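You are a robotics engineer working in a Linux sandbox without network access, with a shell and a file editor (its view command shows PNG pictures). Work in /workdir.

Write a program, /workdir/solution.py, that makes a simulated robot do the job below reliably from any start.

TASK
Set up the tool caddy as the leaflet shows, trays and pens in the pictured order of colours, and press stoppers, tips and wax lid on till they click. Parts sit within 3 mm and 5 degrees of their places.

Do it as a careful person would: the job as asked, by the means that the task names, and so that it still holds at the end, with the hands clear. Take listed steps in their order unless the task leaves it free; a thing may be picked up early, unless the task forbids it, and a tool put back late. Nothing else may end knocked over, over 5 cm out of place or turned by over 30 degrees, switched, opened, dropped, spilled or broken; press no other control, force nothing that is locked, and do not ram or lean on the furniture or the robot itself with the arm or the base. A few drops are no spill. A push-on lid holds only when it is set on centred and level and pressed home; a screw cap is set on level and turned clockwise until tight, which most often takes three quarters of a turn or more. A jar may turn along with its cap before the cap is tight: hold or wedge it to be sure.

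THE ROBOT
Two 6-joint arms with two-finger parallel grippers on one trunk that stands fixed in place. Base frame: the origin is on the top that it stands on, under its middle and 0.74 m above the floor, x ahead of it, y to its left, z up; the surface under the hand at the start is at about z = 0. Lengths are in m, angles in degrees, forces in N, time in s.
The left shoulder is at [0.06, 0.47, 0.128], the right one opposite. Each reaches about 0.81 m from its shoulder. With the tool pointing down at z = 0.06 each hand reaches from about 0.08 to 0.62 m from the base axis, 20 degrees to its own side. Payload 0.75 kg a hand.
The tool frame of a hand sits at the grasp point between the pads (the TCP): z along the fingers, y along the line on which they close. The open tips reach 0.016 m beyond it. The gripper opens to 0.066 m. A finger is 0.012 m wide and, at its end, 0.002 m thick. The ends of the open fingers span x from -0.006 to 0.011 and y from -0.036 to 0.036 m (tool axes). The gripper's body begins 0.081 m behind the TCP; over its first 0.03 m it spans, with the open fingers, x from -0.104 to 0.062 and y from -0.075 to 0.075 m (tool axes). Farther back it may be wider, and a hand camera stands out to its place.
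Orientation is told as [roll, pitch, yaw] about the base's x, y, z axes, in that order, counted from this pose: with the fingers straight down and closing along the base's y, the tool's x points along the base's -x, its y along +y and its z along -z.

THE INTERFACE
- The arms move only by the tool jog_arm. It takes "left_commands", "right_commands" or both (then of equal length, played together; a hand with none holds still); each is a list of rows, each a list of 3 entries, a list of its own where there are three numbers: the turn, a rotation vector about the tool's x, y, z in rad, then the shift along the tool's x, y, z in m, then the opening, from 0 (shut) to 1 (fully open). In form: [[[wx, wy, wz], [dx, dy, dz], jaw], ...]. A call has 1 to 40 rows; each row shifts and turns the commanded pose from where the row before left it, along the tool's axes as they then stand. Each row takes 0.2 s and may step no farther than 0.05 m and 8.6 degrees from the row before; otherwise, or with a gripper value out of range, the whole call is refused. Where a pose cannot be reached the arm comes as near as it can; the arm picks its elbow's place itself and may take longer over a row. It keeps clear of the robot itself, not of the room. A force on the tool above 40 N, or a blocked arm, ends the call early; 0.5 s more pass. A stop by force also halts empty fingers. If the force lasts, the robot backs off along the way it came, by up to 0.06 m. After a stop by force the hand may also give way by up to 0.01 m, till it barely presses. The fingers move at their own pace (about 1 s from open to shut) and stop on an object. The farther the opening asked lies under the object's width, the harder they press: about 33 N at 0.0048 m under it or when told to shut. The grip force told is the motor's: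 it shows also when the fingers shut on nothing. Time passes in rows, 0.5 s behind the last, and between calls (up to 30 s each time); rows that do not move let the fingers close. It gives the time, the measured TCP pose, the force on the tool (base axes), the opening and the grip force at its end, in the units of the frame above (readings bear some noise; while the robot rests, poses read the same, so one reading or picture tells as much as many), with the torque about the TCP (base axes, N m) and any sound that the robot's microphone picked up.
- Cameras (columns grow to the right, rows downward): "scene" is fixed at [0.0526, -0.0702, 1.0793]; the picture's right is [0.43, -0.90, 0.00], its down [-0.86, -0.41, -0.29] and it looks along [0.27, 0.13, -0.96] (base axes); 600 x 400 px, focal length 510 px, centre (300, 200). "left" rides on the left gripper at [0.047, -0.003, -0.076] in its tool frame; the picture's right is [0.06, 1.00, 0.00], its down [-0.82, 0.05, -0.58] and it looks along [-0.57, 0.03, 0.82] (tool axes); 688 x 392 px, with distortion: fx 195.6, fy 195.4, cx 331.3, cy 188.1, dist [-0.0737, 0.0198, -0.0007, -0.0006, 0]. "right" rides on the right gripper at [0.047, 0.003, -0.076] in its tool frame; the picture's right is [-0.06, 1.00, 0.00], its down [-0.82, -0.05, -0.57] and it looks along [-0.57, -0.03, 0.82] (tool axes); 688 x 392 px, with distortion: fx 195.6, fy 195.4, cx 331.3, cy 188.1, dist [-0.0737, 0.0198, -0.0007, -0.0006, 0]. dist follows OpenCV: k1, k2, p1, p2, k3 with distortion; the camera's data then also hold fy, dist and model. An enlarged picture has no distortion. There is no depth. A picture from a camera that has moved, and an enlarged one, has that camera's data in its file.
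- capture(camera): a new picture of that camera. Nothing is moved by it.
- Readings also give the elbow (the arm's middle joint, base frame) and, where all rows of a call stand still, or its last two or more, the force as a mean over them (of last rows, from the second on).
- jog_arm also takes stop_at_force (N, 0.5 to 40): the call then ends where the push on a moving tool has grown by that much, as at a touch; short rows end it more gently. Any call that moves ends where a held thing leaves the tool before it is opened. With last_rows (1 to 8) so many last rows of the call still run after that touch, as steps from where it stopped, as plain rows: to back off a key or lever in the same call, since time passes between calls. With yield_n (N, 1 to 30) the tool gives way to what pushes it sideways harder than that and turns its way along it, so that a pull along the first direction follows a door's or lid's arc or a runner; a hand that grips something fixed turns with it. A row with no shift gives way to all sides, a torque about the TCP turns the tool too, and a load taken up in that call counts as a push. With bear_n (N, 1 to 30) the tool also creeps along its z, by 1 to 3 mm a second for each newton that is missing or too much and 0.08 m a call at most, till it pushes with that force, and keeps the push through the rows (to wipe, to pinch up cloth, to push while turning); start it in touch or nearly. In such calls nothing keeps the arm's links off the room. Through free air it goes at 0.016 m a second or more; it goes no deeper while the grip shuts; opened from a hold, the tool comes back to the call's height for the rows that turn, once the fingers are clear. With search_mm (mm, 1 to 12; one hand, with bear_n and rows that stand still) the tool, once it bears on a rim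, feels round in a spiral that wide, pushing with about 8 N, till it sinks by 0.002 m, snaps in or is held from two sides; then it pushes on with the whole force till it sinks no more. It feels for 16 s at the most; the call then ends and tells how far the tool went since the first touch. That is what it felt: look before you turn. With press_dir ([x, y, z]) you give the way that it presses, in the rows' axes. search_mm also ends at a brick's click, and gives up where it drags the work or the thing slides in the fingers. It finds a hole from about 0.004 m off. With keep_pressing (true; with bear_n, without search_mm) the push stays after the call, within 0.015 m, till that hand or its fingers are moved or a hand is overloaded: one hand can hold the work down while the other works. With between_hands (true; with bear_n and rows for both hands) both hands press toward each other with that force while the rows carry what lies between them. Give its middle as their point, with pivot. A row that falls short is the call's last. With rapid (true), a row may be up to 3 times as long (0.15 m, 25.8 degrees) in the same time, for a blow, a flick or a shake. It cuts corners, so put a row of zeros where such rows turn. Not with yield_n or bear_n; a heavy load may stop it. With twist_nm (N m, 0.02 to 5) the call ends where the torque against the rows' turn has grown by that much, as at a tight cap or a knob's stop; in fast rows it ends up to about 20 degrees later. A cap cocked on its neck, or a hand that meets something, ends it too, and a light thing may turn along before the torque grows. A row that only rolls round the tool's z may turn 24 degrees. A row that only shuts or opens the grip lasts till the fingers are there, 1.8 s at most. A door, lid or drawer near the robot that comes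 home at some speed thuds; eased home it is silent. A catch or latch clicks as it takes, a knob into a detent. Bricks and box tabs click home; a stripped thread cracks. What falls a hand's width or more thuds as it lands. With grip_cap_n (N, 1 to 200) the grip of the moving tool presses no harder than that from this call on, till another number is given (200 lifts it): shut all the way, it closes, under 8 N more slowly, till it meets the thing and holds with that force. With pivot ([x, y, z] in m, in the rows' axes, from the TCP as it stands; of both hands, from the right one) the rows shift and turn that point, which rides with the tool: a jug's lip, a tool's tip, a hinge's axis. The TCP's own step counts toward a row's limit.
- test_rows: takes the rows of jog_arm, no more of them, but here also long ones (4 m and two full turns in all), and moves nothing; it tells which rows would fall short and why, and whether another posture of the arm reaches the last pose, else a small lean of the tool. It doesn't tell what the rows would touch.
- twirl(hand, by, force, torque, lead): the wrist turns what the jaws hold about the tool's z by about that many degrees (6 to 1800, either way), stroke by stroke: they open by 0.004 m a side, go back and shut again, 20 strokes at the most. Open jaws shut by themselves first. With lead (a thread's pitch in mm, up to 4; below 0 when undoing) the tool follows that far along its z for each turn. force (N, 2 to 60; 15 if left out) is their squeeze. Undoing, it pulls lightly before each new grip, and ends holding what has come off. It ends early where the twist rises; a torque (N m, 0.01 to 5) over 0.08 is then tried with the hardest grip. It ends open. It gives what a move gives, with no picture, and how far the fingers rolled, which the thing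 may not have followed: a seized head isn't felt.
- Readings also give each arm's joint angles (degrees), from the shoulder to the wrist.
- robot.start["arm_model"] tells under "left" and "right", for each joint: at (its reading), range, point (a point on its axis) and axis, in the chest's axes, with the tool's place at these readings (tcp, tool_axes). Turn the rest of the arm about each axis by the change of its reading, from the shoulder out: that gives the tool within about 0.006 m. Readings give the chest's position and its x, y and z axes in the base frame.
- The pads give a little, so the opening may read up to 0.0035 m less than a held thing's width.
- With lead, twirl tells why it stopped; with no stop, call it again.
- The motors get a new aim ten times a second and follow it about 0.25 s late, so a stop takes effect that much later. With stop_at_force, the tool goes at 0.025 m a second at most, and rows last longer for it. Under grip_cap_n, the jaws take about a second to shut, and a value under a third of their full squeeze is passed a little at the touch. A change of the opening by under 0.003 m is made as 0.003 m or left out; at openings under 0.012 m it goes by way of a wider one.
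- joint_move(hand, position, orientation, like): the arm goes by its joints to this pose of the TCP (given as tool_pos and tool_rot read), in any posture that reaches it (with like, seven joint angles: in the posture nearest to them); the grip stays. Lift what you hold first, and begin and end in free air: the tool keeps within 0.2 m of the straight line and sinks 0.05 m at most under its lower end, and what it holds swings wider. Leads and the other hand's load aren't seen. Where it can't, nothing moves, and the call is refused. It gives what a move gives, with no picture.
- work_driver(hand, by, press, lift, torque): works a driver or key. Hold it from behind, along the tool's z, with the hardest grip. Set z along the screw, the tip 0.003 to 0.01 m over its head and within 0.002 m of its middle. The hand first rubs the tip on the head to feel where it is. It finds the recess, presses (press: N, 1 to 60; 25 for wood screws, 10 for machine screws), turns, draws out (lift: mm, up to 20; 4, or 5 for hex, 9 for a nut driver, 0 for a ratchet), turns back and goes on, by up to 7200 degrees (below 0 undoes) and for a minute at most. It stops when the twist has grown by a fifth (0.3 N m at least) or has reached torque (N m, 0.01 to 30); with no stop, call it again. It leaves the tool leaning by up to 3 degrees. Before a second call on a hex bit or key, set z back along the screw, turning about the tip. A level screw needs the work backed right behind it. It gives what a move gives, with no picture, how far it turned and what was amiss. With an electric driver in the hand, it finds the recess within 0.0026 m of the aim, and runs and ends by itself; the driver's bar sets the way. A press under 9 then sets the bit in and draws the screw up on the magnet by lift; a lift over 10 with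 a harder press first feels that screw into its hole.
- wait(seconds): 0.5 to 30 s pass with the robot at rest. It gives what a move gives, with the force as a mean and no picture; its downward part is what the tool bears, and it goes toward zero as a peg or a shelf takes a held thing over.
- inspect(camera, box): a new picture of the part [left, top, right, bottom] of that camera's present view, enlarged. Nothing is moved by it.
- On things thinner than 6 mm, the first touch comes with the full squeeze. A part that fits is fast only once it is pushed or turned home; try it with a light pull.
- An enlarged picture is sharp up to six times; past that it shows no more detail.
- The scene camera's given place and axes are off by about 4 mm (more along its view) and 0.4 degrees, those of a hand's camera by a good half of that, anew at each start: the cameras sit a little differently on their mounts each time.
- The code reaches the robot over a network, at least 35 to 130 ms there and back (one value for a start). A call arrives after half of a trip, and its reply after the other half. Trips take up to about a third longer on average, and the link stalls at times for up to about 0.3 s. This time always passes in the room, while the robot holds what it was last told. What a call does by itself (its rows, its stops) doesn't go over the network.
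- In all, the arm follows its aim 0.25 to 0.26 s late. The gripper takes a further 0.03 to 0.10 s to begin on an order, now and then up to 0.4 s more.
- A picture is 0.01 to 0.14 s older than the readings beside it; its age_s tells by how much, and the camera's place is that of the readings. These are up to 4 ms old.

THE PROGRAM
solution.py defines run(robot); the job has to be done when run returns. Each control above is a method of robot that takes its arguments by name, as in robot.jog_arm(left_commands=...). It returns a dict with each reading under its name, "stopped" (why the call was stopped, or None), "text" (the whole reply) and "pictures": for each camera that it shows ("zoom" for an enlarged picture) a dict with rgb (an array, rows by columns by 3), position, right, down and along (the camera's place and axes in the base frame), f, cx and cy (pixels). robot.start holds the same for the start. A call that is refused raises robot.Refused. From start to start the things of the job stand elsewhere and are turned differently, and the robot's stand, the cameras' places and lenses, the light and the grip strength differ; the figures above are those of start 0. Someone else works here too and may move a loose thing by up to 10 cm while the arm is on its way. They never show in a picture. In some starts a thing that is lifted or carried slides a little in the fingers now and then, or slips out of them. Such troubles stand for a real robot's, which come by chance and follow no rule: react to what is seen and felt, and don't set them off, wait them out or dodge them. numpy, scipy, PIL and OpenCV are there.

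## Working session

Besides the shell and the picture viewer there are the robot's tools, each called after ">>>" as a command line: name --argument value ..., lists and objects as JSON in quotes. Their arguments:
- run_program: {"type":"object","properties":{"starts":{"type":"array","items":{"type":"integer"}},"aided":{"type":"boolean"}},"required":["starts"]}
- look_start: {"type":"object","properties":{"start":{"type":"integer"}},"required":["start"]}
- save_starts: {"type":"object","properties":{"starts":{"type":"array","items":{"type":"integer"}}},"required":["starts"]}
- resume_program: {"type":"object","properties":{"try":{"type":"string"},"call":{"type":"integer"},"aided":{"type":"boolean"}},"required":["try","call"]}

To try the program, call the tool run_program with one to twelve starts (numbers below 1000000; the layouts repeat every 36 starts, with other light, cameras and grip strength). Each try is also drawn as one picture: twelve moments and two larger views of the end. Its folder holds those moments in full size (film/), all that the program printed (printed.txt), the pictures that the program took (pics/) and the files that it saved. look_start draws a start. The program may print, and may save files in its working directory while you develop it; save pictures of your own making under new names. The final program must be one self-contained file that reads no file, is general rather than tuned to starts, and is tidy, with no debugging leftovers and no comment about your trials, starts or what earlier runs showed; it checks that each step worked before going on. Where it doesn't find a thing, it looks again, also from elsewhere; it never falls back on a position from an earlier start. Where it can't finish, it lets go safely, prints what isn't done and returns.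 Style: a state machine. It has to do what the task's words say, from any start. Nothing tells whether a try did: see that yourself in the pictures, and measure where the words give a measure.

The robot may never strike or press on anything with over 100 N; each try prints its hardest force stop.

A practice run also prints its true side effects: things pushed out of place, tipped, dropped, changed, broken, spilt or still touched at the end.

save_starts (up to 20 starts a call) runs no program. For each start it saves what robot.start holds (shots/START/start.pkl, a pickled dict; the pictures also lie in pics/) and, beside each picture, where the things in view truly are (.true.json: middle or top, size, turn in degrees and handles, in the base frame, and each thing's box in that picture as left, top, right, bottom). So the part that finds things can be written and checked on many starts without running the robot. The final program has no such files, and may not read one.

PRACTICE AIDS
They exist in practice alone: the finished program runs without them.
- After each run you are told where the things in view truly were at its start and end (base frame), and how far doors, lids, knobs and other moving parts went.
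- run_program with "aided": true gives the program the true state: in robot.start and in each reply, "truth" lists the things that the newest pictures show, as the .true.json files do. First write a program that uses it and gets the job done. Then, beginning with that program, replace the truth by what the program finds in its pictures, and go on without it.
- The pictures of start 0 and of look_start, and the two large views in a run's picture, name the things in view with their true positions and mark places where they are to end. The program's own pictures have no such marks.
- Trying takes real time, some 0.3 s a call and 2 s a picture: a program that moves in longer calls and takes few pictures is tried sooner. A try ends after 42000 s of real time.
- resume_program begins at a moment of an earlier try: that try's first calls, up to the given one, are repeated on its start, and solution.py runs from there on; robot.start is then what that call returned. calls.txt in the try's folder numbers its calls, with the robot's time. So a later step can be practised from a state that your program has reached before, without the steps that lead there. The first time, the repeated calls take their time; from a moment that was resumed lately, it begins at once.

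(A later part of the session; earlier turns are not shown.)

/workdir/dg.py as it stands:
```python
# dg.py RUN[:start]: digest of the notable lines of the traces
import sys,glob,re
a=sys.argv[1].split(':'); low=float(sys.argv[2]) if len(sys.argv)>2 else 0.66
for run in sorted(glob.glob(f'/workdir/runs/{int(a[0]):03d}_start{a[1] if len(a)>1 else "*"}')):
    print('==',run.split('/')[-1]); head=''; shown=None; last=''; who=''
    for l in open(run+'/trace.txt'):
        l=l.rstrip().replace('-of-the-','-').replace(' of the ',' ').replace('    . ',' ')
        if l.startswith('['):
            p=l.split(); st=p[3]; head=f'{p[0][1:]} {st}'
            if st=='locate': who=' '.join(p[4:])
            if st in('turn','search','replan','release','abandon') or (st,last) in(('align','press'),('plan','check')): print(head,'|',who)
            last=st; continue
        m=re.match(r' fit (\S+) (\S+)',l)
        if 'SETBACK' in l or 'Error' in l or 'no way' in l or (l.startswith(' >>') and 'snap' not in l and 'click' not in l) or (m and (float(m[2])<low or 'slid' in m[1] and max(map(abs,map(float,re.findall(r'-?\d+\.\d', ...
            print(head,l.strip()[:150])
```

>>> run_program --starts '[21,22,23,24,25,26,27,28,30,31,32,18]'

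```text
start 21: the program ran to its end; ended at 903 s after 545 calls; force stops 0; side effects: none; picture: runs/032_start21/film.png
truly, at the start (base frame, m): tool caddy middle [0.234, -0.029, 0.017], turned -89.0 degrees; spouted tray middle [0.236, 0.231, 0.009], turned -101.0 degrees; spouted tray middle [0.389, 0.176, 0.009], turned 72.0 degrees; spouted tray middle [0.285, 0.347, 0.009], turned -55.0 degrees; spouted tray middle [0.082, 0.153, 0.009], turned -175.0 degrees; resin pen middle [0.287, -0.411, 0.019], turned -96.0 degrees; resin pen middle [0.298, -0.314, 0.019], turned -96.0 degrees; resin pen middle [0.292, -0.363, 0.019], turned -96.0 degrees; wax pot middle [0.369, -0.172, 0.011], turned -140.0 degrees; spout stopper middle [0.37, 0.338, 0.005], turned 74.0 degrees; spout stopper middle [0.392, 0.285, 0.005], turned -36.0 degrees; spout stopper middle [0.54, 0.334, 0.005], turned -60.0 degrees; spout stopper middle [0.507, 0.252, 0.005], turned -87.0 degrees; placer tip middle [0.306, -0.207, 0.007], turned 156.0 degrees; placer tip middle [0.399, -0.314, 0.007], turned 131.0 degrees; placer tip middle [0.157, -0.238, 0.007], turned 105.0 degrees
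truly, at the end (base frame, m): tool caddy middle [0.234, -0.029, 0.017], turned -89.0 degrees; spouted tray middle [0.206, 0.066, 0.021], turned -88.0 degrees; spouted tray middle [0.207, 0.003, 0.021], turned -89.0 degrees; spouted tray middle [0.209, -0.061, 0.021], turned -89.0 degrees; spouted tray middle [0.211, -0.125, 0.021], turned -89.0 degrees; resin pen middle [0.29, 0.069, 0.068], turned 82.0 degrees; resin pen middle [0.29, 0.009, 0.068], turned -112.0 degrees; resin pen middle [0.292, -0.051, 0.068], turned -126.0 degrees; wax pot middle [0.294, -0.123, 0.023], turned 77.0 degrees; spout stopper middle [0.246, -0.06, 0.029], turned 91.0 degrees; spout stopper middle [0.244, 0.004, 0.029], turned -89.0 degrees; spout stopper middle [0.243, 0.067, 0.029], turned -88.0 degrees; spout stopper middle [0.248, -0.124, 0.029], turned 91.0 degrees; placer tip middle [0.291, 0.009, 0.129], turned -89.0 degrees; placer tip middle [0.292, -0.051, 0.129], turned -89.0 degrees; placer tip middle [0.29, 0.069, 0.129], turned -89.0 degrees
The caddy is set up.

start 22: the program ran to its end; ended at 1110 s after 691 calls; force stops 0; side effects: none; picture: runs/032_start22/film.png
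truly, at the start (base frame, m): tool caddy middle [0.345, -0.023, 0.017], turned -93.0 degrees; spouted tray middle [0.324, 0.259, 0.009], turned -93.0 degrees; spouted tray middle [0.191, 0.059, 0.009], turned -138.0 degrees; spouted tray middle [0.156, 0.324, 0.009], turned 85.0 degrees; spouted tray middle [0.257, 0.176, 0.009], turned -114.0 degrees; resin pen middle [0.361, -0.376, 0.019], turned -69.0 degrees; resin pen middle [0.326, -0.284, 0.019], turned -69.0 degrees; resin pen middle [0.344, -0.331, 0.019], turned -69.0 degrees; wax pot middle [0.102, -0.02, 0.011], turned 153.0 degrees; spout stopper middle [0.21, -0.028, 0.005], turned 95.0 degrees; spout stopper middle [0.162, 0.239, 0.005], turned -20.0 degrees; spout stopper middle [0.443, 0.358, 0.005], turned 13.0 degrees; spout stopper middle [0.436, 0.197, 0.005], turned -81.0 degrees; placer tip middle [0.313, -0.221, 0.007], turned -52.0 degrees; placer tip middle [0.189, -0.29, 0.007], turned 176.0 degrees; placer tip middle [0.51, -0.27, 0.007], turned -176.0 degrees
truly, at the end (base frame, m): tool caddy middle [0.345, -0.023, 0.017], turned -93.0 degrees; spouted tray middle [0.324, 0.074, 0.021], turned -93.0 degrees; spouted tray middle [0.32, 0.011, 0.021], turned -93.0 degrees; spouted tray middle [0.318, -0.053, 0.021], turned -93.0 degrees; spouted tray middle [0.315, -0.117, 0.021], turned -93.0 degrees; resin pen middle [0.408, 0.071, 0.068], turned 78.0 degrees; resin pen middle [0.405, 0.01, 0.068], turned -153.0 degrees; resin pen middle [0.402, -0.05, 0.068], turned 123.0 degrees; wax pot middle [0.398, -0.121, 0.023], turned 67.0 degrees; spout stopper middle [0.352, -0.119, 0.029], turned 87.0 degrees; spout stopper middle [0.361, 0.073, 0.029], turned 87.0 degrees; spout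 stopper middle [0.355, -0.055, 0.029], turned 87.0 degrees; spout stopper middle [0.357, 0.009, 0.029], turned 87.0 degrees; placer tip middle [0.402, -0.05, 0.129], turned -94.0 degrees; placer tip middle [0.405, 0.01, 0.129], turned -94.0 degrees; placer tip middle [0.408, 0.071, 0.129], turned -96.0 degrees
stopper of the white tray: it has moved
The caddy is set up.

start 23: the program ran to its end; ended at 980 s after 606 calls; force stops 0; side effects: none; picture: runs/032_start23/film.png
truly, at the start (base frame, m): tool caddy middle [0.333, 0.081, 0.017], turned -88.0 degrees; spouted tray middle [0.149, 0.237, 0.009], turned 115.0 degrees; spouted tray middle [0.489, 0.325, 0.009], turned 50.0 degrees; spouted tray middle [0.224, 0.535, 0.009], turned -50.0 degrees; spouted tray middle [0.334, 0.288, 0.009], turned -64.0 degrees; resin pen middle [0.406, -0.236, 0.019], turned -58.0 degrees; resin pen middle [0.354, -0.153, 0.019], turned -58.0 degrees; resin pen middle [0.381, -0.195, 0.019], turned -58.0 degrees; wax pot middle [0.199, 0.023, 0.011], turned -134.0 degrees; spout stopper middle [0.509, 0.413, 0.005], turned -28.0 degrees; spout stopper middle [0.466, 0.096, 0.005], turned 101.0 degrees; spout stopper middle [0.196, 0.373, 0.005], turned 32.0 degrees; placer tip middle [0.119, 0.079, 0.007], turned 9.0 degrees; placer tip middle [0.198, -0.209, 0.007], turned 122.0 degrees; placer tip middle [0.162, -0.292, 0.007], turned -120.0 degrees; wax pot lid middle [0.471, -0.066, 0.006], turned -174.0 degrees
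truly, at the end (base frame, m): tool caddy middle [0.333, 0.081, 0.017], turned -88.0 degrees; spouted tray middle [0.303, 0.175, 0.021], turned -88.0 degrees; spouted tray middle [0.306, 0.112, 0.021], turned -88.0 degrees; spouted tray middle [0.309, 0.048, 0.021], turned -88.0 degrees; spouted tray middle [0.311, -0.017, 0.021], turned -88.0 degrees; resin pen middle [0.387, 0.18, 0.068], turned 111.0 degrees; resin pen middle [0.389, 0.119, 0.068], turned 116.0 degrees; resin pen middle [0.392, 0.059, 0.068], turned 86.0 degrees; wax pot middle [0.394, -0.013, 0.023], turned 18.0 degrees; spout stopper middle [0.348, -0.015, 0.029], turned 92.0 degrees; spout stopper middle [0.343, 0.113, 0.029], turned -88.0 degrees; spout stopper middle [0.34, 0.177, 0.029], turned 92.0 degrees; spout stopper middle [0.346, 0.049, 0.029], turned 92.0 degrees; placer tip middle [0.389, 0.119, 0.129], turned 92.0 degrees; placer tip middle [0.392, 0.059, 0.129], turned -88.0 degrees; placer tip middle [0.386, 0.18, 0.129], turned -91.0 degrees
green tray: it has moved
The caddy is set up.

start 24: the program ran to its end; ended at 940 s after 602 calls; force stops 0; side effects: none; picture: runs/032_start24/film.png
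truly, at the start (base frame, m): tool caddy middle [0.33, -0.02, 0.017], turned -90.0 degrees; spouted tray middle [0.501, 0.326, 0.009], turned -115.0 degrees; spouted tray middle [0.144, -0.015, 0.009], turned -173.0 degrees; spouted tray middle [0.142, 0.307, 0.009], turned 40.0 degrees; spouted tray middle [0.245, 0.214, 0.009], turned -11.0 degrees; resin pen middle [0.2, -0.379, 0.019], turned -120.0 degrees; resin pen middle [0.249, -0.295, 0.019], turned -120.0 degrees; resin pen middle [0.224, -0.338, 0.019], turned -120.0 degrees; wax pot middle [0.474, -0.105, 0.011], turned 117.0 degrees; spout stopper middle [0.466, 0.405, 0.005], turned -145.0 degrees; spout stopper middle [0.349, 0.331, 0.005], turned -64.0 degrees; spout stopper middle [0.31, 0.216, 0.005], turned 165.0 degrees; spout stopper middle [0.358, 0.182, 0.005], turned -33.0 degrees; placer tip middle [0.213, -0.046, 0.007], turned 62.0 degrees; placer tip middle [0.408, -0.407, 0.007], turned 77.0 degrees; placer tip middle [0.472, -0.263, 0.007], turned -111.0 degrees
truly, at the end (base frame, m): tool caddy middle [0.33, -0.02, 0.017], turned -90.0 degrees; spouted tray middle [0.304, 0.076, 0.021], turned -90.0 degrees; spouted tray middle [0.305, 0.012, 0.021], turned -90.0 degrees; spouted tray middle [0.303, -0.052, 0.021], turned -90.0 degrees; spouted tray middle [0.304, -0.116, 0.021], turned -90.0 degrees; resin pen middle [0.388, 0.076, 0.068], turned -152.0 degrees; resin pen middle [0.389, 0.016, 0.068], turned 102.0 degrees; resin pen middle [0.388, -0.044, 0.068], turned 57.0 degrees; wax pot middle [0.388, -0.115, 0.023], turned 7.0 degrees; spout stopper middle [0.34, -0.052, 0.029], turned 90.0 degrees; spout stopper middle [0.341, -0.116, 0.029], turned 90.0 degrees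; spout stopper middle [0.342, 0.012, 0.029], turned 90.0 degrees; spout stopper middle [0.341, 0.076, 0.029], turned 90.0 degrees; placer tip middle [0.389, 0.016, 0.129], turned 90.0 degrees; placer tip middle [0.388, -0.044, 0.129], turned -91.0 degrees; placer tip middle [0.388, 0.076, 0.129], turned -91.0 degrees
The caddy is set up.

start 25: the program ran to its end; ended at 1021 s after 638 calls; force stops 0; side effects: none; picture: runs/032_start25/film.png
truly, at the start (base frame, m): tool caddy middle [0.271, -0.004, 0.017], turned -163.0 degrees; spouted tray middle [0.162, 0.279, 0.009], turned 65.0 degrees; spouted tray middle [0.389, 0.235, 0.009], turned 178.0 degrees; spouted tray middle [0.215, 0.395, 0.009], turned -12.0 degrees; spouted tray middle [0.3, 0.175, 0.009], turned -105.0 degrees; resin pen middle [0.291, -0.392, 0.019], turned -87.0 degrees; resin pen middle [0.287, -0.294, 0.019], turned -87.0 degrees; resin pen middle [0.289, -0.344, 0.019], turned -87.0 degrees; wax pot middle [0.299, -0.202, 0.011], turned -111.0 degrees; spout stopper middle [0.139, 0.146, 0.005], turned 0.0 degrees; spout stopper middle [0.465, 0.307, 0.005], turned 64.0 degrees; spout stopper middle [0.446, 0.119, 0.005], turned 175.0 degrees; spout stopper middle [0.407, 0.327, 0.005], turned 31.0 degrees; placer tip middle [0.166, -0.225, 0.007], turned -7.0 degrees; placer tip middle [0.455, -0.245, 0.007], turned -41.0 degrees; placer tip middle [0.493, -0.37, 0.007], turned -162.0 degrees
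truly, at the end (base frame, m): tool caddy middle [0.271, -0.005, 0.017], turned -163.0 degrees; spouted tray middle [0.356, 0.048, 0.021], turned -163.0 degrees; spouted tray middle [0.294, 0.029, 0.021], turned -163.0 degrees; spouted tray middle [0.233, 0.011, 0.021], turned -163.0 degrees; spouted tray middle [0.172, -0.008, 0.021], turned -163.0 degrees; resin pen middle [0.38, -0.031, 0.068], turned -152.0 degrees; resin pen middle [0.322, -0.049, 0.068], turned 79.0 degrees; resin pen middle [0.265, -0.067, 0.068], turned 116.0 degrees; wax pot middle [0.196, -0.089, 0.023], turned -152.0 degrees; spout stopper middle [0.244, -0.024, 0.029], turned -163.0 degrees; spout stopper middle [0.305, -0.006, 0.029], turned -163.0 degrees; spout stopper middle [0.367, 0.013, 0.029], turned 17.0 degrees; spout stopper middle [0.183, -0.044, 0.029], turned -163.0 degrees; placer tip middle [0.265, -0.067, 0.129], turned -164.0 degrees; placer tip middle [0.322, -0.049, 0.129], turned -163.0 degrees; placer tip middle [0.38, -0.031, 0.129], turned -163.0 degrees
pink tray: the fingers didn't close on it
The caddy is set up.

start 26: the program ran to its end; ended at 1017 s after 638 calls; force stops 0; side effects: none; picture: runs/032_start26/film.png
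truly, at the start (base frame, m): tool caddy middle [0.33, -0.02, 0.017], turned -90.0 degrees; spouted tray middle [0.242, 0.435, 0.009], turned -62.0 degrees; spouted tray middle [0.371, 0.165, 0.009], turned -88.0 degrees; spouted tray middle [0.182, 0.284, 0.009], turned 60.0 degrees; spouted tray middle [0.37, 0.297, 0.009], turned 92.0 degrees; resin pen middle [0.306, -0.329, 0.019], turned -109.0 degrees; resin pen middle [0.339, -0.237, 0.019], turned -109.0 degrees; resin pen middle [0.322, -0.284, 0.019], turned -109.0 degrees; wax pot middle [0.179, -0.113, 0.011], turned -179.0 degrees; spout stopper middle [0.499, 0.272, 0.005], turned -128.0 degrees; spout stopper middle [0.617, 0.297, 0.005], turned -105.0 degrees; spout stopper middle [0.212, 0.175, 0.005], turned 101.0 degrees; spout stopper middle [0.448, 0.375, 0.005], turned 74.0 degrees; placer tip middle [0.446, -0.043, 0.007], turned 177.0 degrees; placer tip middle [0.228, -0.434, 0.007], turned -164.0 degrees; placer tip middle [0.49, -0.245, 0.007], turned 79.0 degrees
truly, at the end (base frame, m): tool caddy middle [0.33, -0.02, 0.017], turned -90.0 degrees; spouted tray middle [0.304, 0.076, 0.021], turned -90.0 degrees; spouted tray middle [0.303, 0.013, 0.021], turned -90.0 degrees; spouted tray middle [0.304, -0.052, 0.021], turned -90.0 degrees; spouted tray middle [0.304, -0.115, 0.021], turned -90.0 degrees; resin pen middle [0.388, 0.076, 0.068], turned 108.0 degrees; resin pen middle [0.388, 0.017, 0.068], turned 97.0 degrees; resin pen middle [0.388, -0.044, 0.068], turned 56.0 degrees; wax pot middle [0.389, -0.115, 0.023], turned 68.0 degrees; spout stopper middle [0.34, 0.013, 0.029], turned 90.0 degrees; spout stopper middle [0.341, 0.076, 0.029], turned 90.0 degrees; spout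 stopper middle [0.341, -0.052, 0.029], turned 90.0 degrees; spout stopper middle [0.341, -0.115, 0.029], turned 90.0 degrees; placer tip middle [0.446, -0.043, 0.007], turned 177.0 degrees; placer tip middle [0.388, 0.017, 0.129], turned 90.0 degrees; placer tip middle [0.388, 0.076, 0.129], turned -90.0 degrees
stopper of the blue tray: it has moved
tip of the teal pen: no grasp takes it to its place
tip of the teal pen: no grasp takes it to its place
tip of the teal pen: no grasp takes it to its place
tip of the teal pen: no grasp takes it to its place
tip of the teal pen: no grasp takes it to its place
tip of the teal pen: no grasp takes it to its place
tip of the teal pen: no grasp takes it to its place
Not done: tip of the teal pen

start 27: the program ran to its end; ended at 949 s after 591 calls; force stops 0; side effects: none; picture: runs/032_start27/film.png
truly, at the start (base frame, m): tool caddy middle [0.33, -0.02, 0.017], turned -90.0 degrees; spouted tray middle [0.186, 0.079, 0.009], turned 22.0 degrees; spouted tray middle [0.43, 0.275, 0.009], turned -141.0 degrees; spouted tray middle [0.563, 0.349, 0.009], turned 100.0 degrees; spouted tray middle [0.269, 0.391, 0.009], turned -170.0 degrees; resin pen middle [0.307, -0.369, 0.019], turned -90.0 degrees; resin pen middle [0.307, -0.271, 0.019], turned -90.0 degrees; resin pen middle [0.307, -0.321, 0.019], turned -90.0 degrees; wax pot middle [0.462, -0.155, 0.011], turned 84.0 degrees; spout stopper middle [0.336, 0.171, 0.005], turned 35.0 degrees; spout stopper middle [0.199, 0.178, 0.005], turned -66.0 degrees; spout stopper middle [0.428, 0.135, 0.005], turned 74.0 degrees; spout stopper middle [0.271, 0.159, 0.005], turned -51.0 degrees; placer tip middle [0.448, -0.428, 0.007],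 turned -82.0 degrees; placer tip middle [0.214, -0.248, 0.007], turned -158.0 degrees; wax pot lid middle [0.168, -0.029, 0.006], turned 6.0 degrees
truly, at the end (base frame, m): tool caddy middle [0.33, -0.02, 0.017], turned -90.0 degrees; spouted tray middle [0.305, 0.076, 0.021], turned -90.0 degrees; spouted tray middle [0.305, 0.012, 0.021], turned -90.0 degrees; spouted tray middle [0.305, -0.052, 0.021], turned -90.0 degrees; spouted tray middle [0.305, -0.116, 0.021], turned -90.0 degrees; resin pen middle [0.388, 0.076, 0.068], turned 102.0 degrees; resin pen middle [0.388, 0.016, 0.068], turned 83.0 degrees; resin pen middle [0.388, -0.044, 0.068], turned 51.0 degrees; wax pot middle [0.389, -0.116, 0.023], turned -80.0 degrees; spout stopper middle [0.342, 0.076, 0.029], turned 90.0 degrees; spout stopper middle [0.342, -0.052, 0.029], turned 90.0 degrees; spout stopper middle [0.342, -0.115, 0.029], turned 90.0 degrees; spout stopper middle [0.342, 0.012, 0.029], turned 90.0 degrees; placer tip middle [0.389, -0.044, 0.129], turned 90.0 degrees; placer tip middle [0.389, 0.016, 0.13], turned -91.0 degrees; placer tip middle [0.388, 0.076, 0.129], turned -91.0 degrees
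white tray: it has moved
The caddy is set up.

start 28: the program ran to its end; ended at 894 s after 573 calls; force stops 0; side effects: none; picture: runs/032_start28/film.png
truly, at the start (base frame, m): tool caddy middle [0.271, -0.004, 0.017], turned -90.0 degrees; spouted tray middle [0.323, 0.267, 0.009], turned 21.0 degrees; spouted tray middle [0.407, 0.093, 0.009], turned 176.0 degrees; spouted tray middle [0.365, 0.45, 0.009], turned 114.0 degrees; spouted tray middle [0.478, 0.286, 0.009], turned 34.0 degrees; resin pen middle [0.232, -0.362, 0.019], turned -84.0 degrees; resin pen middle [0.222, -0.264, 0.019], turned -84.0 degrees; resin pen middle [0.227, -0.314, 0.019], turned -84.0 degrees; wax pot middle [0.414, -0.112, 0.011], turned 116.0 degrees; spout stopper middle [0.423, -0.049, 0.005], turned -61.0 degrees; spout stopper middle [0.036, 0.135, 0.005], turned -176.0 degrees; spout stopper middle [0.116, 0.256, 0.005], turned 41.0 degrees; spout stopper middle [0.306, 0.167, 0.005], turned -42.0 degrees; placer tip middle [0.373, -0.184, 0.007], turned -23.0 degrees; placer tip middle [0.388, -0.286, 0.007], turned 69.0 degrees; placer tip middle [0.362, -0.408, 0.007], turned 157.0 degrees
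truly, at the end (base frame, m): tool caddy middle [0.271, -0.004, 0.017], turned -90.0 degrees; spouted tray middle [0.245, 0.091, 0.021], turned -90.0 degrees; spouted tray middle [0.246, 0.028, 0.021], turned -90.0 degrees; spouted tray middle [0.246, -0.037, 0.021], turned -89.0 degrees; spouted tray middle [0.245, -0.101, 0.021], turned -90.0 degrees; resin pen middle [0.329, 0.092, 0.068], turned 132.0 degrees; resin pen middle [0.329, 0.032, 0.068], turned 79.0 degrees; resin pen middle [0.329, -0.028, 0.068], turned 95.0 degrees; wax pot middle [0.33, -0.1, 0.023], turned 134.0 degrees; spout stopper middle [0.283, -0.036, 0.029], turned 90.0 degrees; spout stopper middle [0.282, 0.092, 0.029], turned 91.0 degrees; spout stopper middle [0.283, 0.029, 0.029], turned 91.0 degrees; spout stopper middle [0.282, -0.101, 0.029], turned 90.0 degrees; placer tip middle [0.329, -0.028, 0.129], turned -90.0 degrees; placer tip middle [0.329, 0.032, 0.129], turned -90.0 degrees; placer tip middle [0.329, 0.092, 0.129], turned -90.0 degrees
stopper of the blue tray: it has moved
The caddy is set up.

start 30: the program ran to its end; ended at 1099 s after 661 calls; force stops 0; side effects: none; picture: runs/032_start30/film.png
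truly, at the start (base frame, m): tool caddy middle [0.374, -0.029, 0.017], turned 96.0 degrees; spouted tray middle [0.558, 0.321, 0.009], turned 24.0 degrees; spouted tray middle [0.29, 0.22, 0.009], turned 72.0 degrees; spouted tray middle [0.232, 0.329, 0.009], turned -86.0 degrees; spouted tray middle [0.155, 0.093, 0.009], turned 27.0 degrees; resin pen middle [0.277, -0.389, 0.019], turned -99.0 degrees; resin pen middle [0.293, -0.293, 0.019], turned -99.0 degrees; resin pen middle [0.285, -0.342, 0.019], turned -99.0 degrees; wax pot middle [0.192, -0.104, 0.011], turned -60.0 degrees; spout stopper middle [0.23, 0.061, 0.005], turned 134.0 degrees; spout stopper middle [0.401, 0.388, 0.005], turned -102.0 degrees; spout stopper middle [0.207, 0.216, 0.005], turned -43.0 degrees; spout stopper middle [0.277, 0.397, 0.005], turned -105.0 degrees; placer tip middle [0.236, 0.006, 0.007], turned -45.0 degrees; placer tip middle [0.119, -0.257, 0.007], turned 177.0 degrees; placer tip middle [0.575, -0.289, 0.007], turned -93.0 degrees
truly, at the end (base frame, m): tool caddy middle [0.374, -0.028, 0.017], turned 96.0 degrees; spouted tray middle [0.41, -0.121, 0.021], turned 96.0 degrees; spouted tray middle [0.403, -0.058, 0.021], turned 96.0 degrees; spouted tray middle [0.397, 0.006, 0.021], turned 96.0 degrees; spouted tray middle [0.391, 0.069, 0.021], turned 96.0 degrees; resin pen middle [0.325, -0.129, 0.068], turned 103.0 degrees; resin pen middle [0.32, -0.07, 0.068], turned -108.0 degrees; resin pen middle [0.314, -0.01, 0.068], turned 101.0 degrees; wax pot middle [0.307, 0.061, 0.023], turned 52.0 degrees; spout stopper middle [0.373, -0.125, 0.029], turned 95.0 degrees; spout stopper middle [0.354, 0.065, 0.029], turned 95.0 degrees; spout stopper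 middle [0.36, 0.002, 0.029], turned 96.0 degrees; spout stopper middle [0.366, -0.062, 0.029], turned 96.0 degrees; placer tip middle [0.32, -0.069, 0.129], turned -83.0 degrees; placer tip middle [0.325, -0.129, 0.129], turned -84.0 degrees; placer tip middle [0.314, -0.01, 0.129], turned -85.0 degrees
wax pot: it has moved
The caddy is set up.

start 31: the program ran to its end; ended at 914 s after 545 calls; force stops 0; side effects: none; picture: runs/032_start31/film.png
truly, at the start (base frame, m): tool caddy middle [0.4, 0.008, 0.017], turned -88.0 degrees; spouted tray middle [0.231, 0.069, 0.009], turned -106.0 degrees; spouted tray middle [0.416, 0.305, 0.009], turned 143.0 degrees; spouted tray middle [0.549, 0.316, 0.009], turned -87.0 degrees; spouted tray middle [0.301, 0.442, 0.009], turned 126.0 degrees; resin pen middle [0.316, -0.393, 0.019], turned -109.0 degrees; resin pen middle [0.348, -0.3, 0.019], turned -109.0 degrees; resin pen middle [0.331, -0.347, 0.019], turned -109.0 degrees; wax pot middle [0.204, -0.004, 0.011], turned -62.0 degrees; spout stopper middle [0.246, 0.209, 0.005], turned -169.0 degrees; spout stopper middle [0.417, 0.413, 0.005], turned -14.0 degrees; spout stopper middle [0.477, 0.199, 0.005], turned 119.0 degrees; spout stopper middle [0.151, 0.16, 0.005], turned 21.0 degrees; placer tip middle [0.391, -0.193, 0.007], turned 33.0 degrees; placer tip middle [0.212, -0.376, 0.007], turned 115.0 degrees; placer tip middle [0.462, -0.357, 0.007], turned 35.0 degrees
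truly, at the end (base frame, m): tool caddy middle [0.393, 0.037, 0.017], turned -87.0 degrees; spouted tray middle [0.363, 0.132, 0.021], turned -88.0 degrees; spouted tray middle [0.367, 0.068, 0.021], turned -87.0 degrees; spouted tray middle [0.369, 0.004, 0.021], turned -87.0 degrees; spouted tray middle [0.371, -0.061, 0.021], turned -87.0 degrees; resin pen middle [0.447, 0.136, 0.068], turned 126.0 degrees; resin pen middle [0.45, 0.076, 0.068], turned 129.0 degrees; resin pen middle [0.452, 0.016, 0.068], turned 102.0 degrees; wax pot middle [0.455, -0.057, 0.023], turned 133.0 degrees; spout stopper middle [0.4, 0.134, 0.029], turned 92.0 degrees; spout stopper middle [0.408, -0.059, 0.029], turned 93.0 degrees; spout stopper middle [0.406, 0.006, 0.029], turned 93.0 degrees; spout stopper middle [0.403, 0.07, 0.029], turned 93.0 degrees; placer tip middle [0.452, 0.016, 0.129], turned -87.0 degrees; placer tip middle [0.45, 0.076, 0.129], turned -88.0 degrees; placer tip middle [0.447, 0.136, 0.129], turned -88.0 degrees
The caddy is set up.

start 32: the program ran to its end; ended at 900 s after 559 calls; force stops 0; side effects: none; picture: runs/032_start32/film.png
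truly, at the start (base frame, m): tool caddy middle [0.33, 0.03, 0.017], turned -90.0 degrees; spouted tray middle [0.598, 0.337, 0.009], turned 11.0 degrees; spouted tray middle [0.461, 0.041, 0.009], turned 177.0 degrees; spouted tray middle [0.461, 0.347, 0.009], turned 18.0 degrees; spouted tray middle [0.334, 0.28, 0.009], turned -107.0 degrees; resin pen middle [0.298, -0.33, 0.019], turned -85.0 degrees; resin pen middle [0.29, -0.232, 0.019], turned -85.0 degrees; resin pen middle [0.294, -0.282, 0.019], turned -85.0 degrees; wax pot middle [0.381, -0.172, 0.011], turned -25.0 degrees; spout stopper middle [0.127, 0.068, 0.005], turned 98.0 degrees; spout stopper middle [0.248, 0.301, 0.005], turned -152.0 degrees; spout stopper middle [0.436, 0.204, 0.005], turned 30.0 degrees; spout stopper middle [0.181, 0.367, 0.005], turned 156.0 degrees; placer tip middle [0.163, -0.073, 0.007], turned -52.0 degrees; placer tip middle [0.573, -0.246, 0.007], turned -135.0 degrees; placer tip middle [0.426, -0.338, 0.007], turned -104.0 degrees
truly, at the end (base frame, m): tool caddy middle [0.33, 0.03, 0.017], turned -90.0 degrees; spouted tray middle [0.305, 0.125, 0.021], turned -90.0 degrees; spouted tray middle [0.304, 0.061, 0.021], turned -90.0 degrees; spouted tray middle [0.304, -0.002, 0.021], turned -90.0 degrees; spouted tray middle [0.304, -0.066, 0.021], turned -90.0 degrees; resin pen middle [0.388, 0.126, 0.068], turned 130.0 degrees; resin pen middle [0.388, 0.066, 0.068], turned 116.0 degrees; resin pen middle [0.388, 0.006, 0.068], turned 66.0 degrees; wax pot middle [0.388, -0.065, 0.023], turned -39.0 degrees; spout stopper middle [0.342, 0.125, 0.029], turned -90.0 degrees; spout stopper middle [0.341, 0.061, 0.029], turned 90.0 degrees; spout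 stopper middle [0.341, -0.002, 0.029], turned 90.0 degrees; spout stopper middle [0.341, -0.066, 0.029], turned 90.0 degrees; placer tip middle [0.388, 0.006, 0.129], turned -90.0 degrees; placer tip middle [0.388, 0.126, 0.129], turned -90.0 degrees; placer tip middle [0.388, 0.066, 0.129], turned -91.0 degrees
The caddy is set up.

start 18: the program ran to its end; ended at 927 s after 576 calls; force stops 0; side effects: none; picture: runs/032_start18/film.png
truly, at the start (base frame, m): tool caddy middle [0.299, -0.049, 0.017], turned -9.0 degrees; spouted tray middle [0.189, 0.332, 0.009], turned 18.0 degrees; spouted tray middle [0.282, 0.342, 0.009], turned -9.0 degrees; spouted tray middle [0.318, 0.158, 0.009], turned 13.0 degrees; resin pen middle [0.226, -0.383, 0.019], turned -89.0 degrees; resin pen middle [0.225, -0.285, 0.019], turned -89.0 degrees; resin pen middle [0.225, -0.335, 0.019], turned -89.0 degrees; wax pot middle [0.194, -0.208, 0.011], turned -84.0 degrees; spout stopper middle [0.467, 0.257, 0.005], turned 145.0 degrees; spout stopper middle [0.154, 0.118, 0.005], turned 80.0 degrees; spout stopper middle [0.499, 0.107, 0.005], turned -141.0 degrees; spout stopper middle [0.403, 0.157, 0.005], turned -87.0 degrees; placer tip middle [0.501, -0.113, 0.007], turned -68.0 degrees; placer tip middle [0.483, -0.157, 0.007], turned 128.0 degrees; placer tip middle [0.438, -0.255, 0.007], turned -9.0 degrees; wax pot lid middle [0.324, -0.211, 0.006], turned -100.0 degrees
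truly, at the end (base frame, m): tool caddy middle [0.299, -0.047, 0.017], turned -9.0 degrees; spouted tray middle [0.2, -0.059, 0.021], turned -9.0 degrees; spouted tray middle [0.264, -0.069, 0.021], turned -9.0 degrees; spouted tray middle [0.327, -0.079, 0.021], turned -9.0 degrees; spouted tray middle [0.39, -0.088, 0.021], turned -9.0 degrees; resin pen middle [0.213, 0.025, 0.068], turned 115.0 degrees; resin pen middle [0.272, 0.016, 0.068], turned 91.0 degrees; resin pen middle [0.331, 0.007, 0.068], turned -122.0 degrees; wax pot middle [0.402, -0.005, 0.023], turned 123.0 degrees; spout stopper middle [0.27, -0.032, 0.029], turned -9.0 degrees; spout stopper middle [0.396, -0.052, 0.029], turned -9.0 degrees; spout stopper middle [0.206, -0.022, 0.029], turned -9.0 degrees; spout stopper middle [0.333, -0.042, 0.029], turned -9.0 degrees; placer tip middle [0.213, 0.025, 0.129], turned 171.0 degrees; placer tip middle [0.331, 0.007, 0.129], turned 170.0 degrees; placer tip middle [0.272, 0.016, 0.129], turned 174.0 degrees
The caddy is set up.
```

```bash
cd /workdir && python3 dg.py 32 0.55 | cut -c1-130 | grep -v "0.00" | grep -vE "lying|it has moved" | head -60; ls runs/032_start26/states | grep -E "setback|choose" | tail -18 | tr '\n' ' '
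```

```text
== 032_start18
527 turn | tip orange pen
== 032_start21
== 032_start22
517 align fit 153_slid-teal-pen 0.85 [-0.8 -0.3 4.4][0.2 -0.7 -9.4]
518 replan | teal pen
564 turn | tip purple pen
644 turn | tip orange pen
== 032_start23
518 turn | tip purple pen
== 032_start24
467 pick fit 142_slid-teal-pen 0.86 [-2.8 2.3 0.2][6.8 -4.0 -0.1]
543 align | tip orange pen
561 turn | tip orange pen
== 032_start25
134 pick SETBACK pink tray the fingers didn't close on it at take:116 < pick:129 call 140
459 align fit 137_slid-orange-pen 0.87 [-0.9 0.1 3.9][-0.1 -0.9 6.0]
460 replan | orange pen
== 032_start26
467 align fit 146_slid-teal-pen 0.81 [-0.6 0.4 4.0][-0.2 -0.6 -2.4]
552 turn | tip purple pen
588 set_down fit 174_slid-tip-orange-pen 0.83 [0.1 0.1 0.3][0.5 -0.2 -19.7]
626 plan SETBACK tip teal pen no grasp takes it to its place at choose:205 < plan:96 call 626
628 plan SETBACK tip teal pen no grasp takes it to its place at choose:205 < plan:96 call 628
630 plan SETBACK tip teal pen no grasp takes it to its place at choose:205 < plan:96 call 630
632 plan SETBACK tip teal pen no grasp takes it to its place at choose:205 < plan:96 call 632
634 plan SETBACK tip teal pen no grasp takes it to its place at choose:205 < plan:96 call 634
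636 plan SETBACK tip teal pen no grasp takes it to its place at choose:205 < plan:96 call 636
638 plan SETBACK tip teal pen no grasp takes it to its place at choose:205 < plan:96 call 638
== 032_start27
== 032_start28
411 press fit 135_slid-purple-pen 0.83 [-0.2 1.3 -6.8][-0.8 2.0 -0.2]
415 align | purple pen
440 align fit 143_slid-orange-pen 0.86 [0.7 -0.0 4.8][-0.2 -1.8 4.9]
== 032_start30
== 032_start31
== 032_start32
0519_choose.pkl 0562_choose.pkl 0578_choose.pkl 0594_choose.pkl 0623_choose.pkl 0626_choose.pkl 0626_setback.pk 0628_choose.pkl 0628_setback.pk 0630_choose.pkl 0630_setback.pk 0632_choose.pkl 0632_setback.pk 0634_choose.pkl 0634_setback.pk 0636_choose.pkl 0636_setback.pk 0638_setback.pk 
```

```bash
cd /workdir; ls; wc -l geom.py fit.py parts.py arm.py sight.py world.py plan.py look.py job.py; cat conf.json; cat t29.py; cat off.py
```

```text
__pycache__
a.txt
b.txt
cal.pkl
cal2.pkl
cal3.pkl
conf.json
dev.py
devrun.py
dg.py
e1.py
ed.py
fv.py
leaf.pkl
log6.pkl
log7.pkl
mont.py
off.py
pics
probe2.pkl
refine.py
replay.py
rs.py
runs
shapes_dev.py
shots
solution.py
src
start0
stub.py
t1.py
t10.py
t11.py
t12.py
t13.py
t14.py
t15.py
t16.py
t17.py
t18.py
t19.py
t2.py
t20.py
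t21.py
t22.py
t23.py
t24.py
t25.py
t26.py
t27.py
t28.py
t29.py
t3.py
t30.py
t31.py
t32.py
t4.py
t5.py
t6.py
t7.py
t8.py
t9.py
tr.sh
truthlist.py
v
vw.py
0 total
{"halt":"sum(t.setbacks for t in job.world.things)+job.setbacks>7"}
from off import *
for r,c in (('31:18',370),('31:9',440)):
    job=state(r,c,'plan'); th=job.thing; P=Planner(job.world,th); print(r,th.middle*1000,heading(th.T[:3,2])/RAD)
    for cost,g in P.reachable():
        q=g.arm.solve(th.T@g.G); 
        boxes=P.now[g.arm]; Pn,need=hand_points(g.width+0.009); W=apply(g.arm.tool(q),Pn)
        d=[(distances(W,[b])-need).min() for b in boxes]
        cl=(np.hypot(sample(job.world.clutter,(W[:,:2]-MAP_LOW)/MAP_CELL),np.maximum(W[:,2]-0.12,0))-need).min()
        print(g.arm.name,round(cost,2),(th.T@g.G)[2,:3],round(job.world.room(g.arm,q,boxes,g.width+0.009)*1000,1),'box',np.argmin(d),round(min(d)*1000,1),'table',round((W[:,2]-need).min()*1000,1),'clutter',round(cl*1000,1))
        if cost>0.25: break
"""offline replay helpers"""
from devrun import *
from dev import sheet
def rundir(r):
    a=str(r).split(':'); return sorted(glob.glob(f'/workdir/runs/{int(a[0]):03d}_start{a[1] if len(a)>1 else "*"}'))[0]
def state(r,call,name='*'): return load(sorted(glob.glob(f'{rundir(r)}/states/{call:04d}_{name}.pk*'))[0])[0]
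def view_of(r,n,job):
    d=pickle.load(open(f'{rundir(r)}/views/{n:03d}.pkl','rb')); a=[a for a in job.arms if a.name==d['arm']][0]
    v=View(dict(rgb=cv2.imdecode(d['png'],1),f=d['f'],cx=d['centre'][0]+.5,cy=d['centre'][1]+.5),a.camera(d['q'])); v.arm,v.q,v.opening,v.number=a,d['q'],d['opening'],n; v.held=[(a.thing.kind.shape,a.tool(v.q)@a.hold)] if a.thing else []; return v
def scratch():
    import shutil; shutil.rmtree('/workdir/runs/000_start0',ignore_errors=True); os.makedirs('/workdir/runs/000_start0'); os.chdir('/workdir/runs/000_start0'); tracing.ON['print']=True; tracing.log=printwc: geom.py: No such file or directory
wc: fit.py: No such file or directory
wc: parts.py: No such file or directory
wc: arm.py: No such file or directory
wc: sight.py: No such file or directory
wc: world.py: No such file or directory
wc: plan.py: No such file or directory
wc: look.py: No such file or directory
wc: job.py: No such file or directory
```

```bash
cd /workdir; cat plan.py
```

```text
cat: plan.py: No such file or directory
```

```bash
cd /workdir/src; wc -l *.py; cat plan.py
```

```text
   238 arm.py
   345 fit.py
   166 geom.py
   360 job.py
   280 look.py
   203 parts.py
   206 plan.py
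   392 sight.py
    38 tracing.py
   275 world.py
  2503 total
from world import *

# -------------------------------------------------------- choosing a grasp

HOVER = 0.035
SPARES = (0.016, 0.009)
LET_GO = 0.007


class Grasp:
    """An arm's hold on a part: the tool's pose in the part's frame, and how the open hand comes to it."""

    def __init__(self, arm, G, width, cost=0.0, measured=False):
        self.arm, self.G, self.width, self.cost, self.measured = arm, G, width, cost, measured
        self.spare = self.way = None


def grasps(kind, T, arms):
    """The ways to take hold of a part that rests at T, closing on a level line."""
    R, foot = T[:3, :3], apply(T, kind.hull)[:, 2].min()
    upright = abs(R[2, 2]) > 0.7
    for axis, point, width, cost in kind.grips:
        if axis is not None:
            lines = [R @ axis, -R @ axis]
        elif upright:
            lines = [R @ rz(a * RAD) @ X for a in range(0, 360, 20)]
        else:
            lines = [unit(np.cross(R[:, 2], Z)), unit(np.cross(Z, R[:, 2]))]
        for y in (y for y in lines if abs(y[2]) < 0.4):
            for tilt in np.arange(-45, 46, 15) if len(lines) > 2 else np.arange(-60, 61, 7.5):
                z = rot(y * tilt * RAD) @ unit(y * y[2] - Z)
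                x = np.cross(y, z)
                end = apply(T, point) + 0.0015 * z
                end += Z * max(0, foot + kind.lowest - end[2] + 0.005 * abs(x[2]))
                G = inv(T) @ pose(np.c_[x, y, z], end) @ pose(None, -FINGER_END)
                yield from (Grasp(arm, G, width, cost) for arm in arms)


def entry(kind, seat, G):
    """The poses by which a part that is held at G goes into its seat.

    What has no chamfer dips in with one edge first, slides up to the pocket's wall and is then levelled.
    """
    if kind not in (TRAY, POT):
        return [shifted(seat, h * seat[:3, 2]) for h in (kind.sink + 0.002, kind.sink - 0.002, 0.003)]
    ahead = Y if kind is TRAY else unit(np.cross(G[:3, 1], Z))
    ahead = -ahead if kind is POT and ahead @ G[:3, 2] < 0 else ahead
    edge, axis = ahead * kind.half[1], np.cross(Z, ahead)
    steps = ([(8, -4, 8.5), (8, -4, 2.5), (7, 0, 1.5), (3.5, 0.6, 0.5), (0, 0.3, 0)] if kind is TRAY else
             [(15, -4, 8.5), (15, -4, 3.5), (13, -0.3, 2.5), (0, 0, 0.5)])
    return [seat @ pose(rot(axis * tilt * RAD), edge + (on * ahead + up * Z) * MM) @ pose(None, -edge)
            for tilt, on, up in steps]


def strain(arm, tool):
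    """The cost of working at a tool pose; infinite out of reach."""
    q = arm.solve(tool) if tool[2, 2] < -0.45 else None
    if q is None:
        return math.inf
    near_limit = np.array([55 * RAD - q[2], 30 * RAD - q[4], 15 * RAD - arm.chain.margin(q), abs(q[3]) - 100 * RAD])
    return math.acos(min(1, -tool[2, 2])) ** 2 + 5 * (np.maximum(near_limit, 0) ** 2).sum()


def cheapest(options, count=None):
    """The options (cost first) that are possible at all, cheapest first."""
    return sorted((o for o in options if o[0] < math.inf), key=lambda o: o[0])[:count]


class Planner:
    """Picks the arm, the grasp and where the part goes next: its seat, or a better spot on the table."""

    NOTHING = (math.inf, None, None)

    def __init__(self, world, thing):
        self.world, self.thing, self.kind = world, thing, thing.kind
        self.seat = world.place_of(thing)
        self.before = [t for t in world.things[:world.things.index(thing)] if t.open]
        self.now = {arm: world.obstacles(arm, [thing]) for arm in world.arms}
        self.later = {arm: world.obstacles(arm, [thing] + self.before) + [t.block(world.place_of(t)) for t in self.before]
                      for arm in world.arms}

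    def clear(self, grasp, poses, spare, boxes, least=0.0):
        """Whether the hand can go through the poses of the part with its fingers that much apart.

        A measured hold needs no allowance for how the grasp may turn out.
        """
        arm = grasp.arm
        reserve, least = (RESERVE / 4, least - 0.0017) if grasp.measured else (RESERVE, least)
        path = [arm.solve(T @ grasp.G, reserve) for T in poses]
        return (all(q is not None for q in path) and np.abs(np.diff(path, axis=0)).max() < 0.5
                and all(self.world.room(arm, q, boxes[arm], grasp.width + spare) >= least for q in path))

    def approach(self, grasp, T, spare, boxes):
        """The step from the part at T to where the hand sets out for it: upward, else along the fingers."""
        for way in (HOVER * Z, -HOVER * (T @ grasp.G)[:3, 2], HOVER / 2 * Z):
            if self.clear(grasp, [shifted(T, way * s) for s in (0, 0.5, 1)], spare, boxes):
                return way
        return None

    def enters(self, grasp, T):
        """Whether the hand can take the part into its seat at T, let go and leave."""
        poses, rise = entry(self.kind, T, grasp.G), self.kind.sink + 0.03
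        return (self.clear(grasp, [shifted(T, Z * h) for h in (0, rise / 2, rise)], LET_GO, self.later)
                and self.clear(grasp, [shifted(poses[0], 0.01 * Z)] + poses, 0.0, self.later, -0.001))

    def reachable(self):
        T = self.thing.T
        like = lambda g, arm, R: g.arm is arm and np.trace(R.T @ (T @ g.G)[:3, :3]) > 1 + 2 * math.cos(20 * RAD)
        return cheapest((g.cost + strain(g.arm, T @ g.G) + 0.6 * sum(like(g, *f) for f in self.thing.tried), g)
                        for g in grasps(self.kind, T, self.world.arms))

    def walled_in(self):
        """Whether the parts that go on the caddy before this one will leave no room to take it."""
        return all(self.approach(g, self.thing.T, SPARES[0] + 0.006, self.later) is None for _, g in self.reachable())

    def picks(self):
        """The grasps that work on the part where it lies, cheapest first."""
        found = []
        for cost, grasp in self.reachable():
            for k, grasp.spare in enumerate(SPARES):
                grasp.way = self.approach(grasp, self.thing.T, grasp.spare, self.now)
                if grasp.way is not None:
                    found.append((cost + 0.3 * k + 0.2 * (grasp.way[2] < HOVER), grasp))
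                    break
        return cheapest(found)

    def seatings(self, grasp):
        """The part's poses in its seat that this grasp can reach, cheapest first, each with its cost."""
        if abs(grasp.G[2, 1]) > 0.5:
            return []
        return cheapest((strain(grasp.arm, T @ grasp.G) + 0.4 * max(0, -(T @ grasp.G)[2, 0]), T)
                        for T in self.kind.alike(self.seat))

    def seating(self, grasp):
        return next((o for o in self.seatings(grasp) if self.enters(grasp, o[1])), None)

    def direct(self, picks):
        """The cheapest grasp that takes the part to its seat: cost, grasp and the part's pose there."""
        best = self.NOTHING
        for cost, grasp in picks:
            if cost > best[0]:
                break
            options = self.seatings(grasp)
            found = options and cost + options[0][0] < best[0] and self.seating(grasp)
            if found and cost + found[0] < best[0]:
                best = cost + found[0], grasp, found[1]
        return best

    def spots(self, R, count):
        """Poses on free parts of the table, turned at random about the upright."""
        world = self.world
        places = level(world.random.uniform([0.12, -0.4], [0.52, 0.45], (8 * count, 2)), 0) + world.middle * Y
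        boxes = sum(self.now.values(), [])
        room = np.minimum(distances(places, boxes), sample(world.clutter, (places[:, :2] - MAP_LOW) / MAP_CELL))
        places = places[room > np.linalg.norm(self.kind.half) + 0.025][:count]
        return [self.kind.resting(rz(world.random.uniform(0, 2 * math.pi)) @ R, p) for p in places]

    def ways_up(self, picks):
        """The orientations in which the part can be put down: as it is, or tipped about a closing line."""
        R = self.kind.levelled(self.thing.T[:3, :3])
        found = [R]
        for turned in (R @ rot(g.G[:3, 1] * a * RAD) for _, g in picks for a in (-90, 90)):
            if len(found) < 5 and all(turned[2] @ other[2] < 0.7 for other in found) and self.kind.stands(turned):
                found.append(self.kind.levelled(turned))
        return found

    def by_table(self, picks, R):
        """The cheapest move to a spot where the part rests in orientation R and from which it can go to its seat."""
        finals = [(self.seating(g), g) for g in grasps(self.kind, pose(R), self.world.arms)]
        finals = cheapest(((found[0] + g.cost, g) for found, g in finals if found), 40)
        options = []
        for T in self.spots(R, 300) if finals else ():
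            firsts, seconds = (cheapest(((cost + strain(g.arm, T @ g.G), g) for cost, g in leg), 3)
                               for leg in (picks[:40], finals))
            far = np.linalg.norm(T[:3, 3] - self.thing.T[:3, 3]) + np.linalg.norm(T[:3, 3] - self.seat[:3, 3])
            options += [(a + b + 0.5 * far + 0.7, first, second, T) for a, first in firsts for b, second in seconds]
        for cost, first, second, T in cheapest(options, 600):
            if (self.approach(first, T, LET_GO, self.now) is not None
                    and self.approach(second, T, SPARES[0] + 0.014, self.later) is not None):
                return cost, first, T
        return self.NOTHING

    def nearer(self, picks, ways_up):
        """A move to an easy spot before the arm that leaves the part no less upright."""
        options = []
        for R in ways_up:
            for T in self.spots(R, 60):
                for cost, grasp in picks[:30]:
                    easy = grasp.arm.chain.shoulder * [0, 0.5, 0] + [0.27, 0, 0]
                    cost += strain(grasp.arm, T @ grasp.G) + 3 * np.linalg.norm(T[:3, 3] - easy) + 3 * max(0, -R[2, 2])
                    options.append((cost, grasp, T))
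        return next((o for o in cheapest(options, 300) if self.approach(o[1], o[2], LET_GO, self.now) is not None),
                    self.NOTHING)

    def choose(self, picks, may_seat=True):
        """The grasp, the part's next pose, and whether that is its seat."""
        best = direct = self.direct(picks) if may_seat and not self.before else self.NOTHING
        ways_up = self.ways_up(picks)
        for R in ways_up:
            if best[0] > (2.2 if R is ways_up[0] else 10):
                best = min(best, self.by_table(picks, R), key=lambda o: o[0])
        if best[1] is None:
            best = self.nearer(picks, ways_up)
        if best[1] is None:
            raise Setback("no grasp takes it to its place")
        return best[1], best[2], best is direct
```

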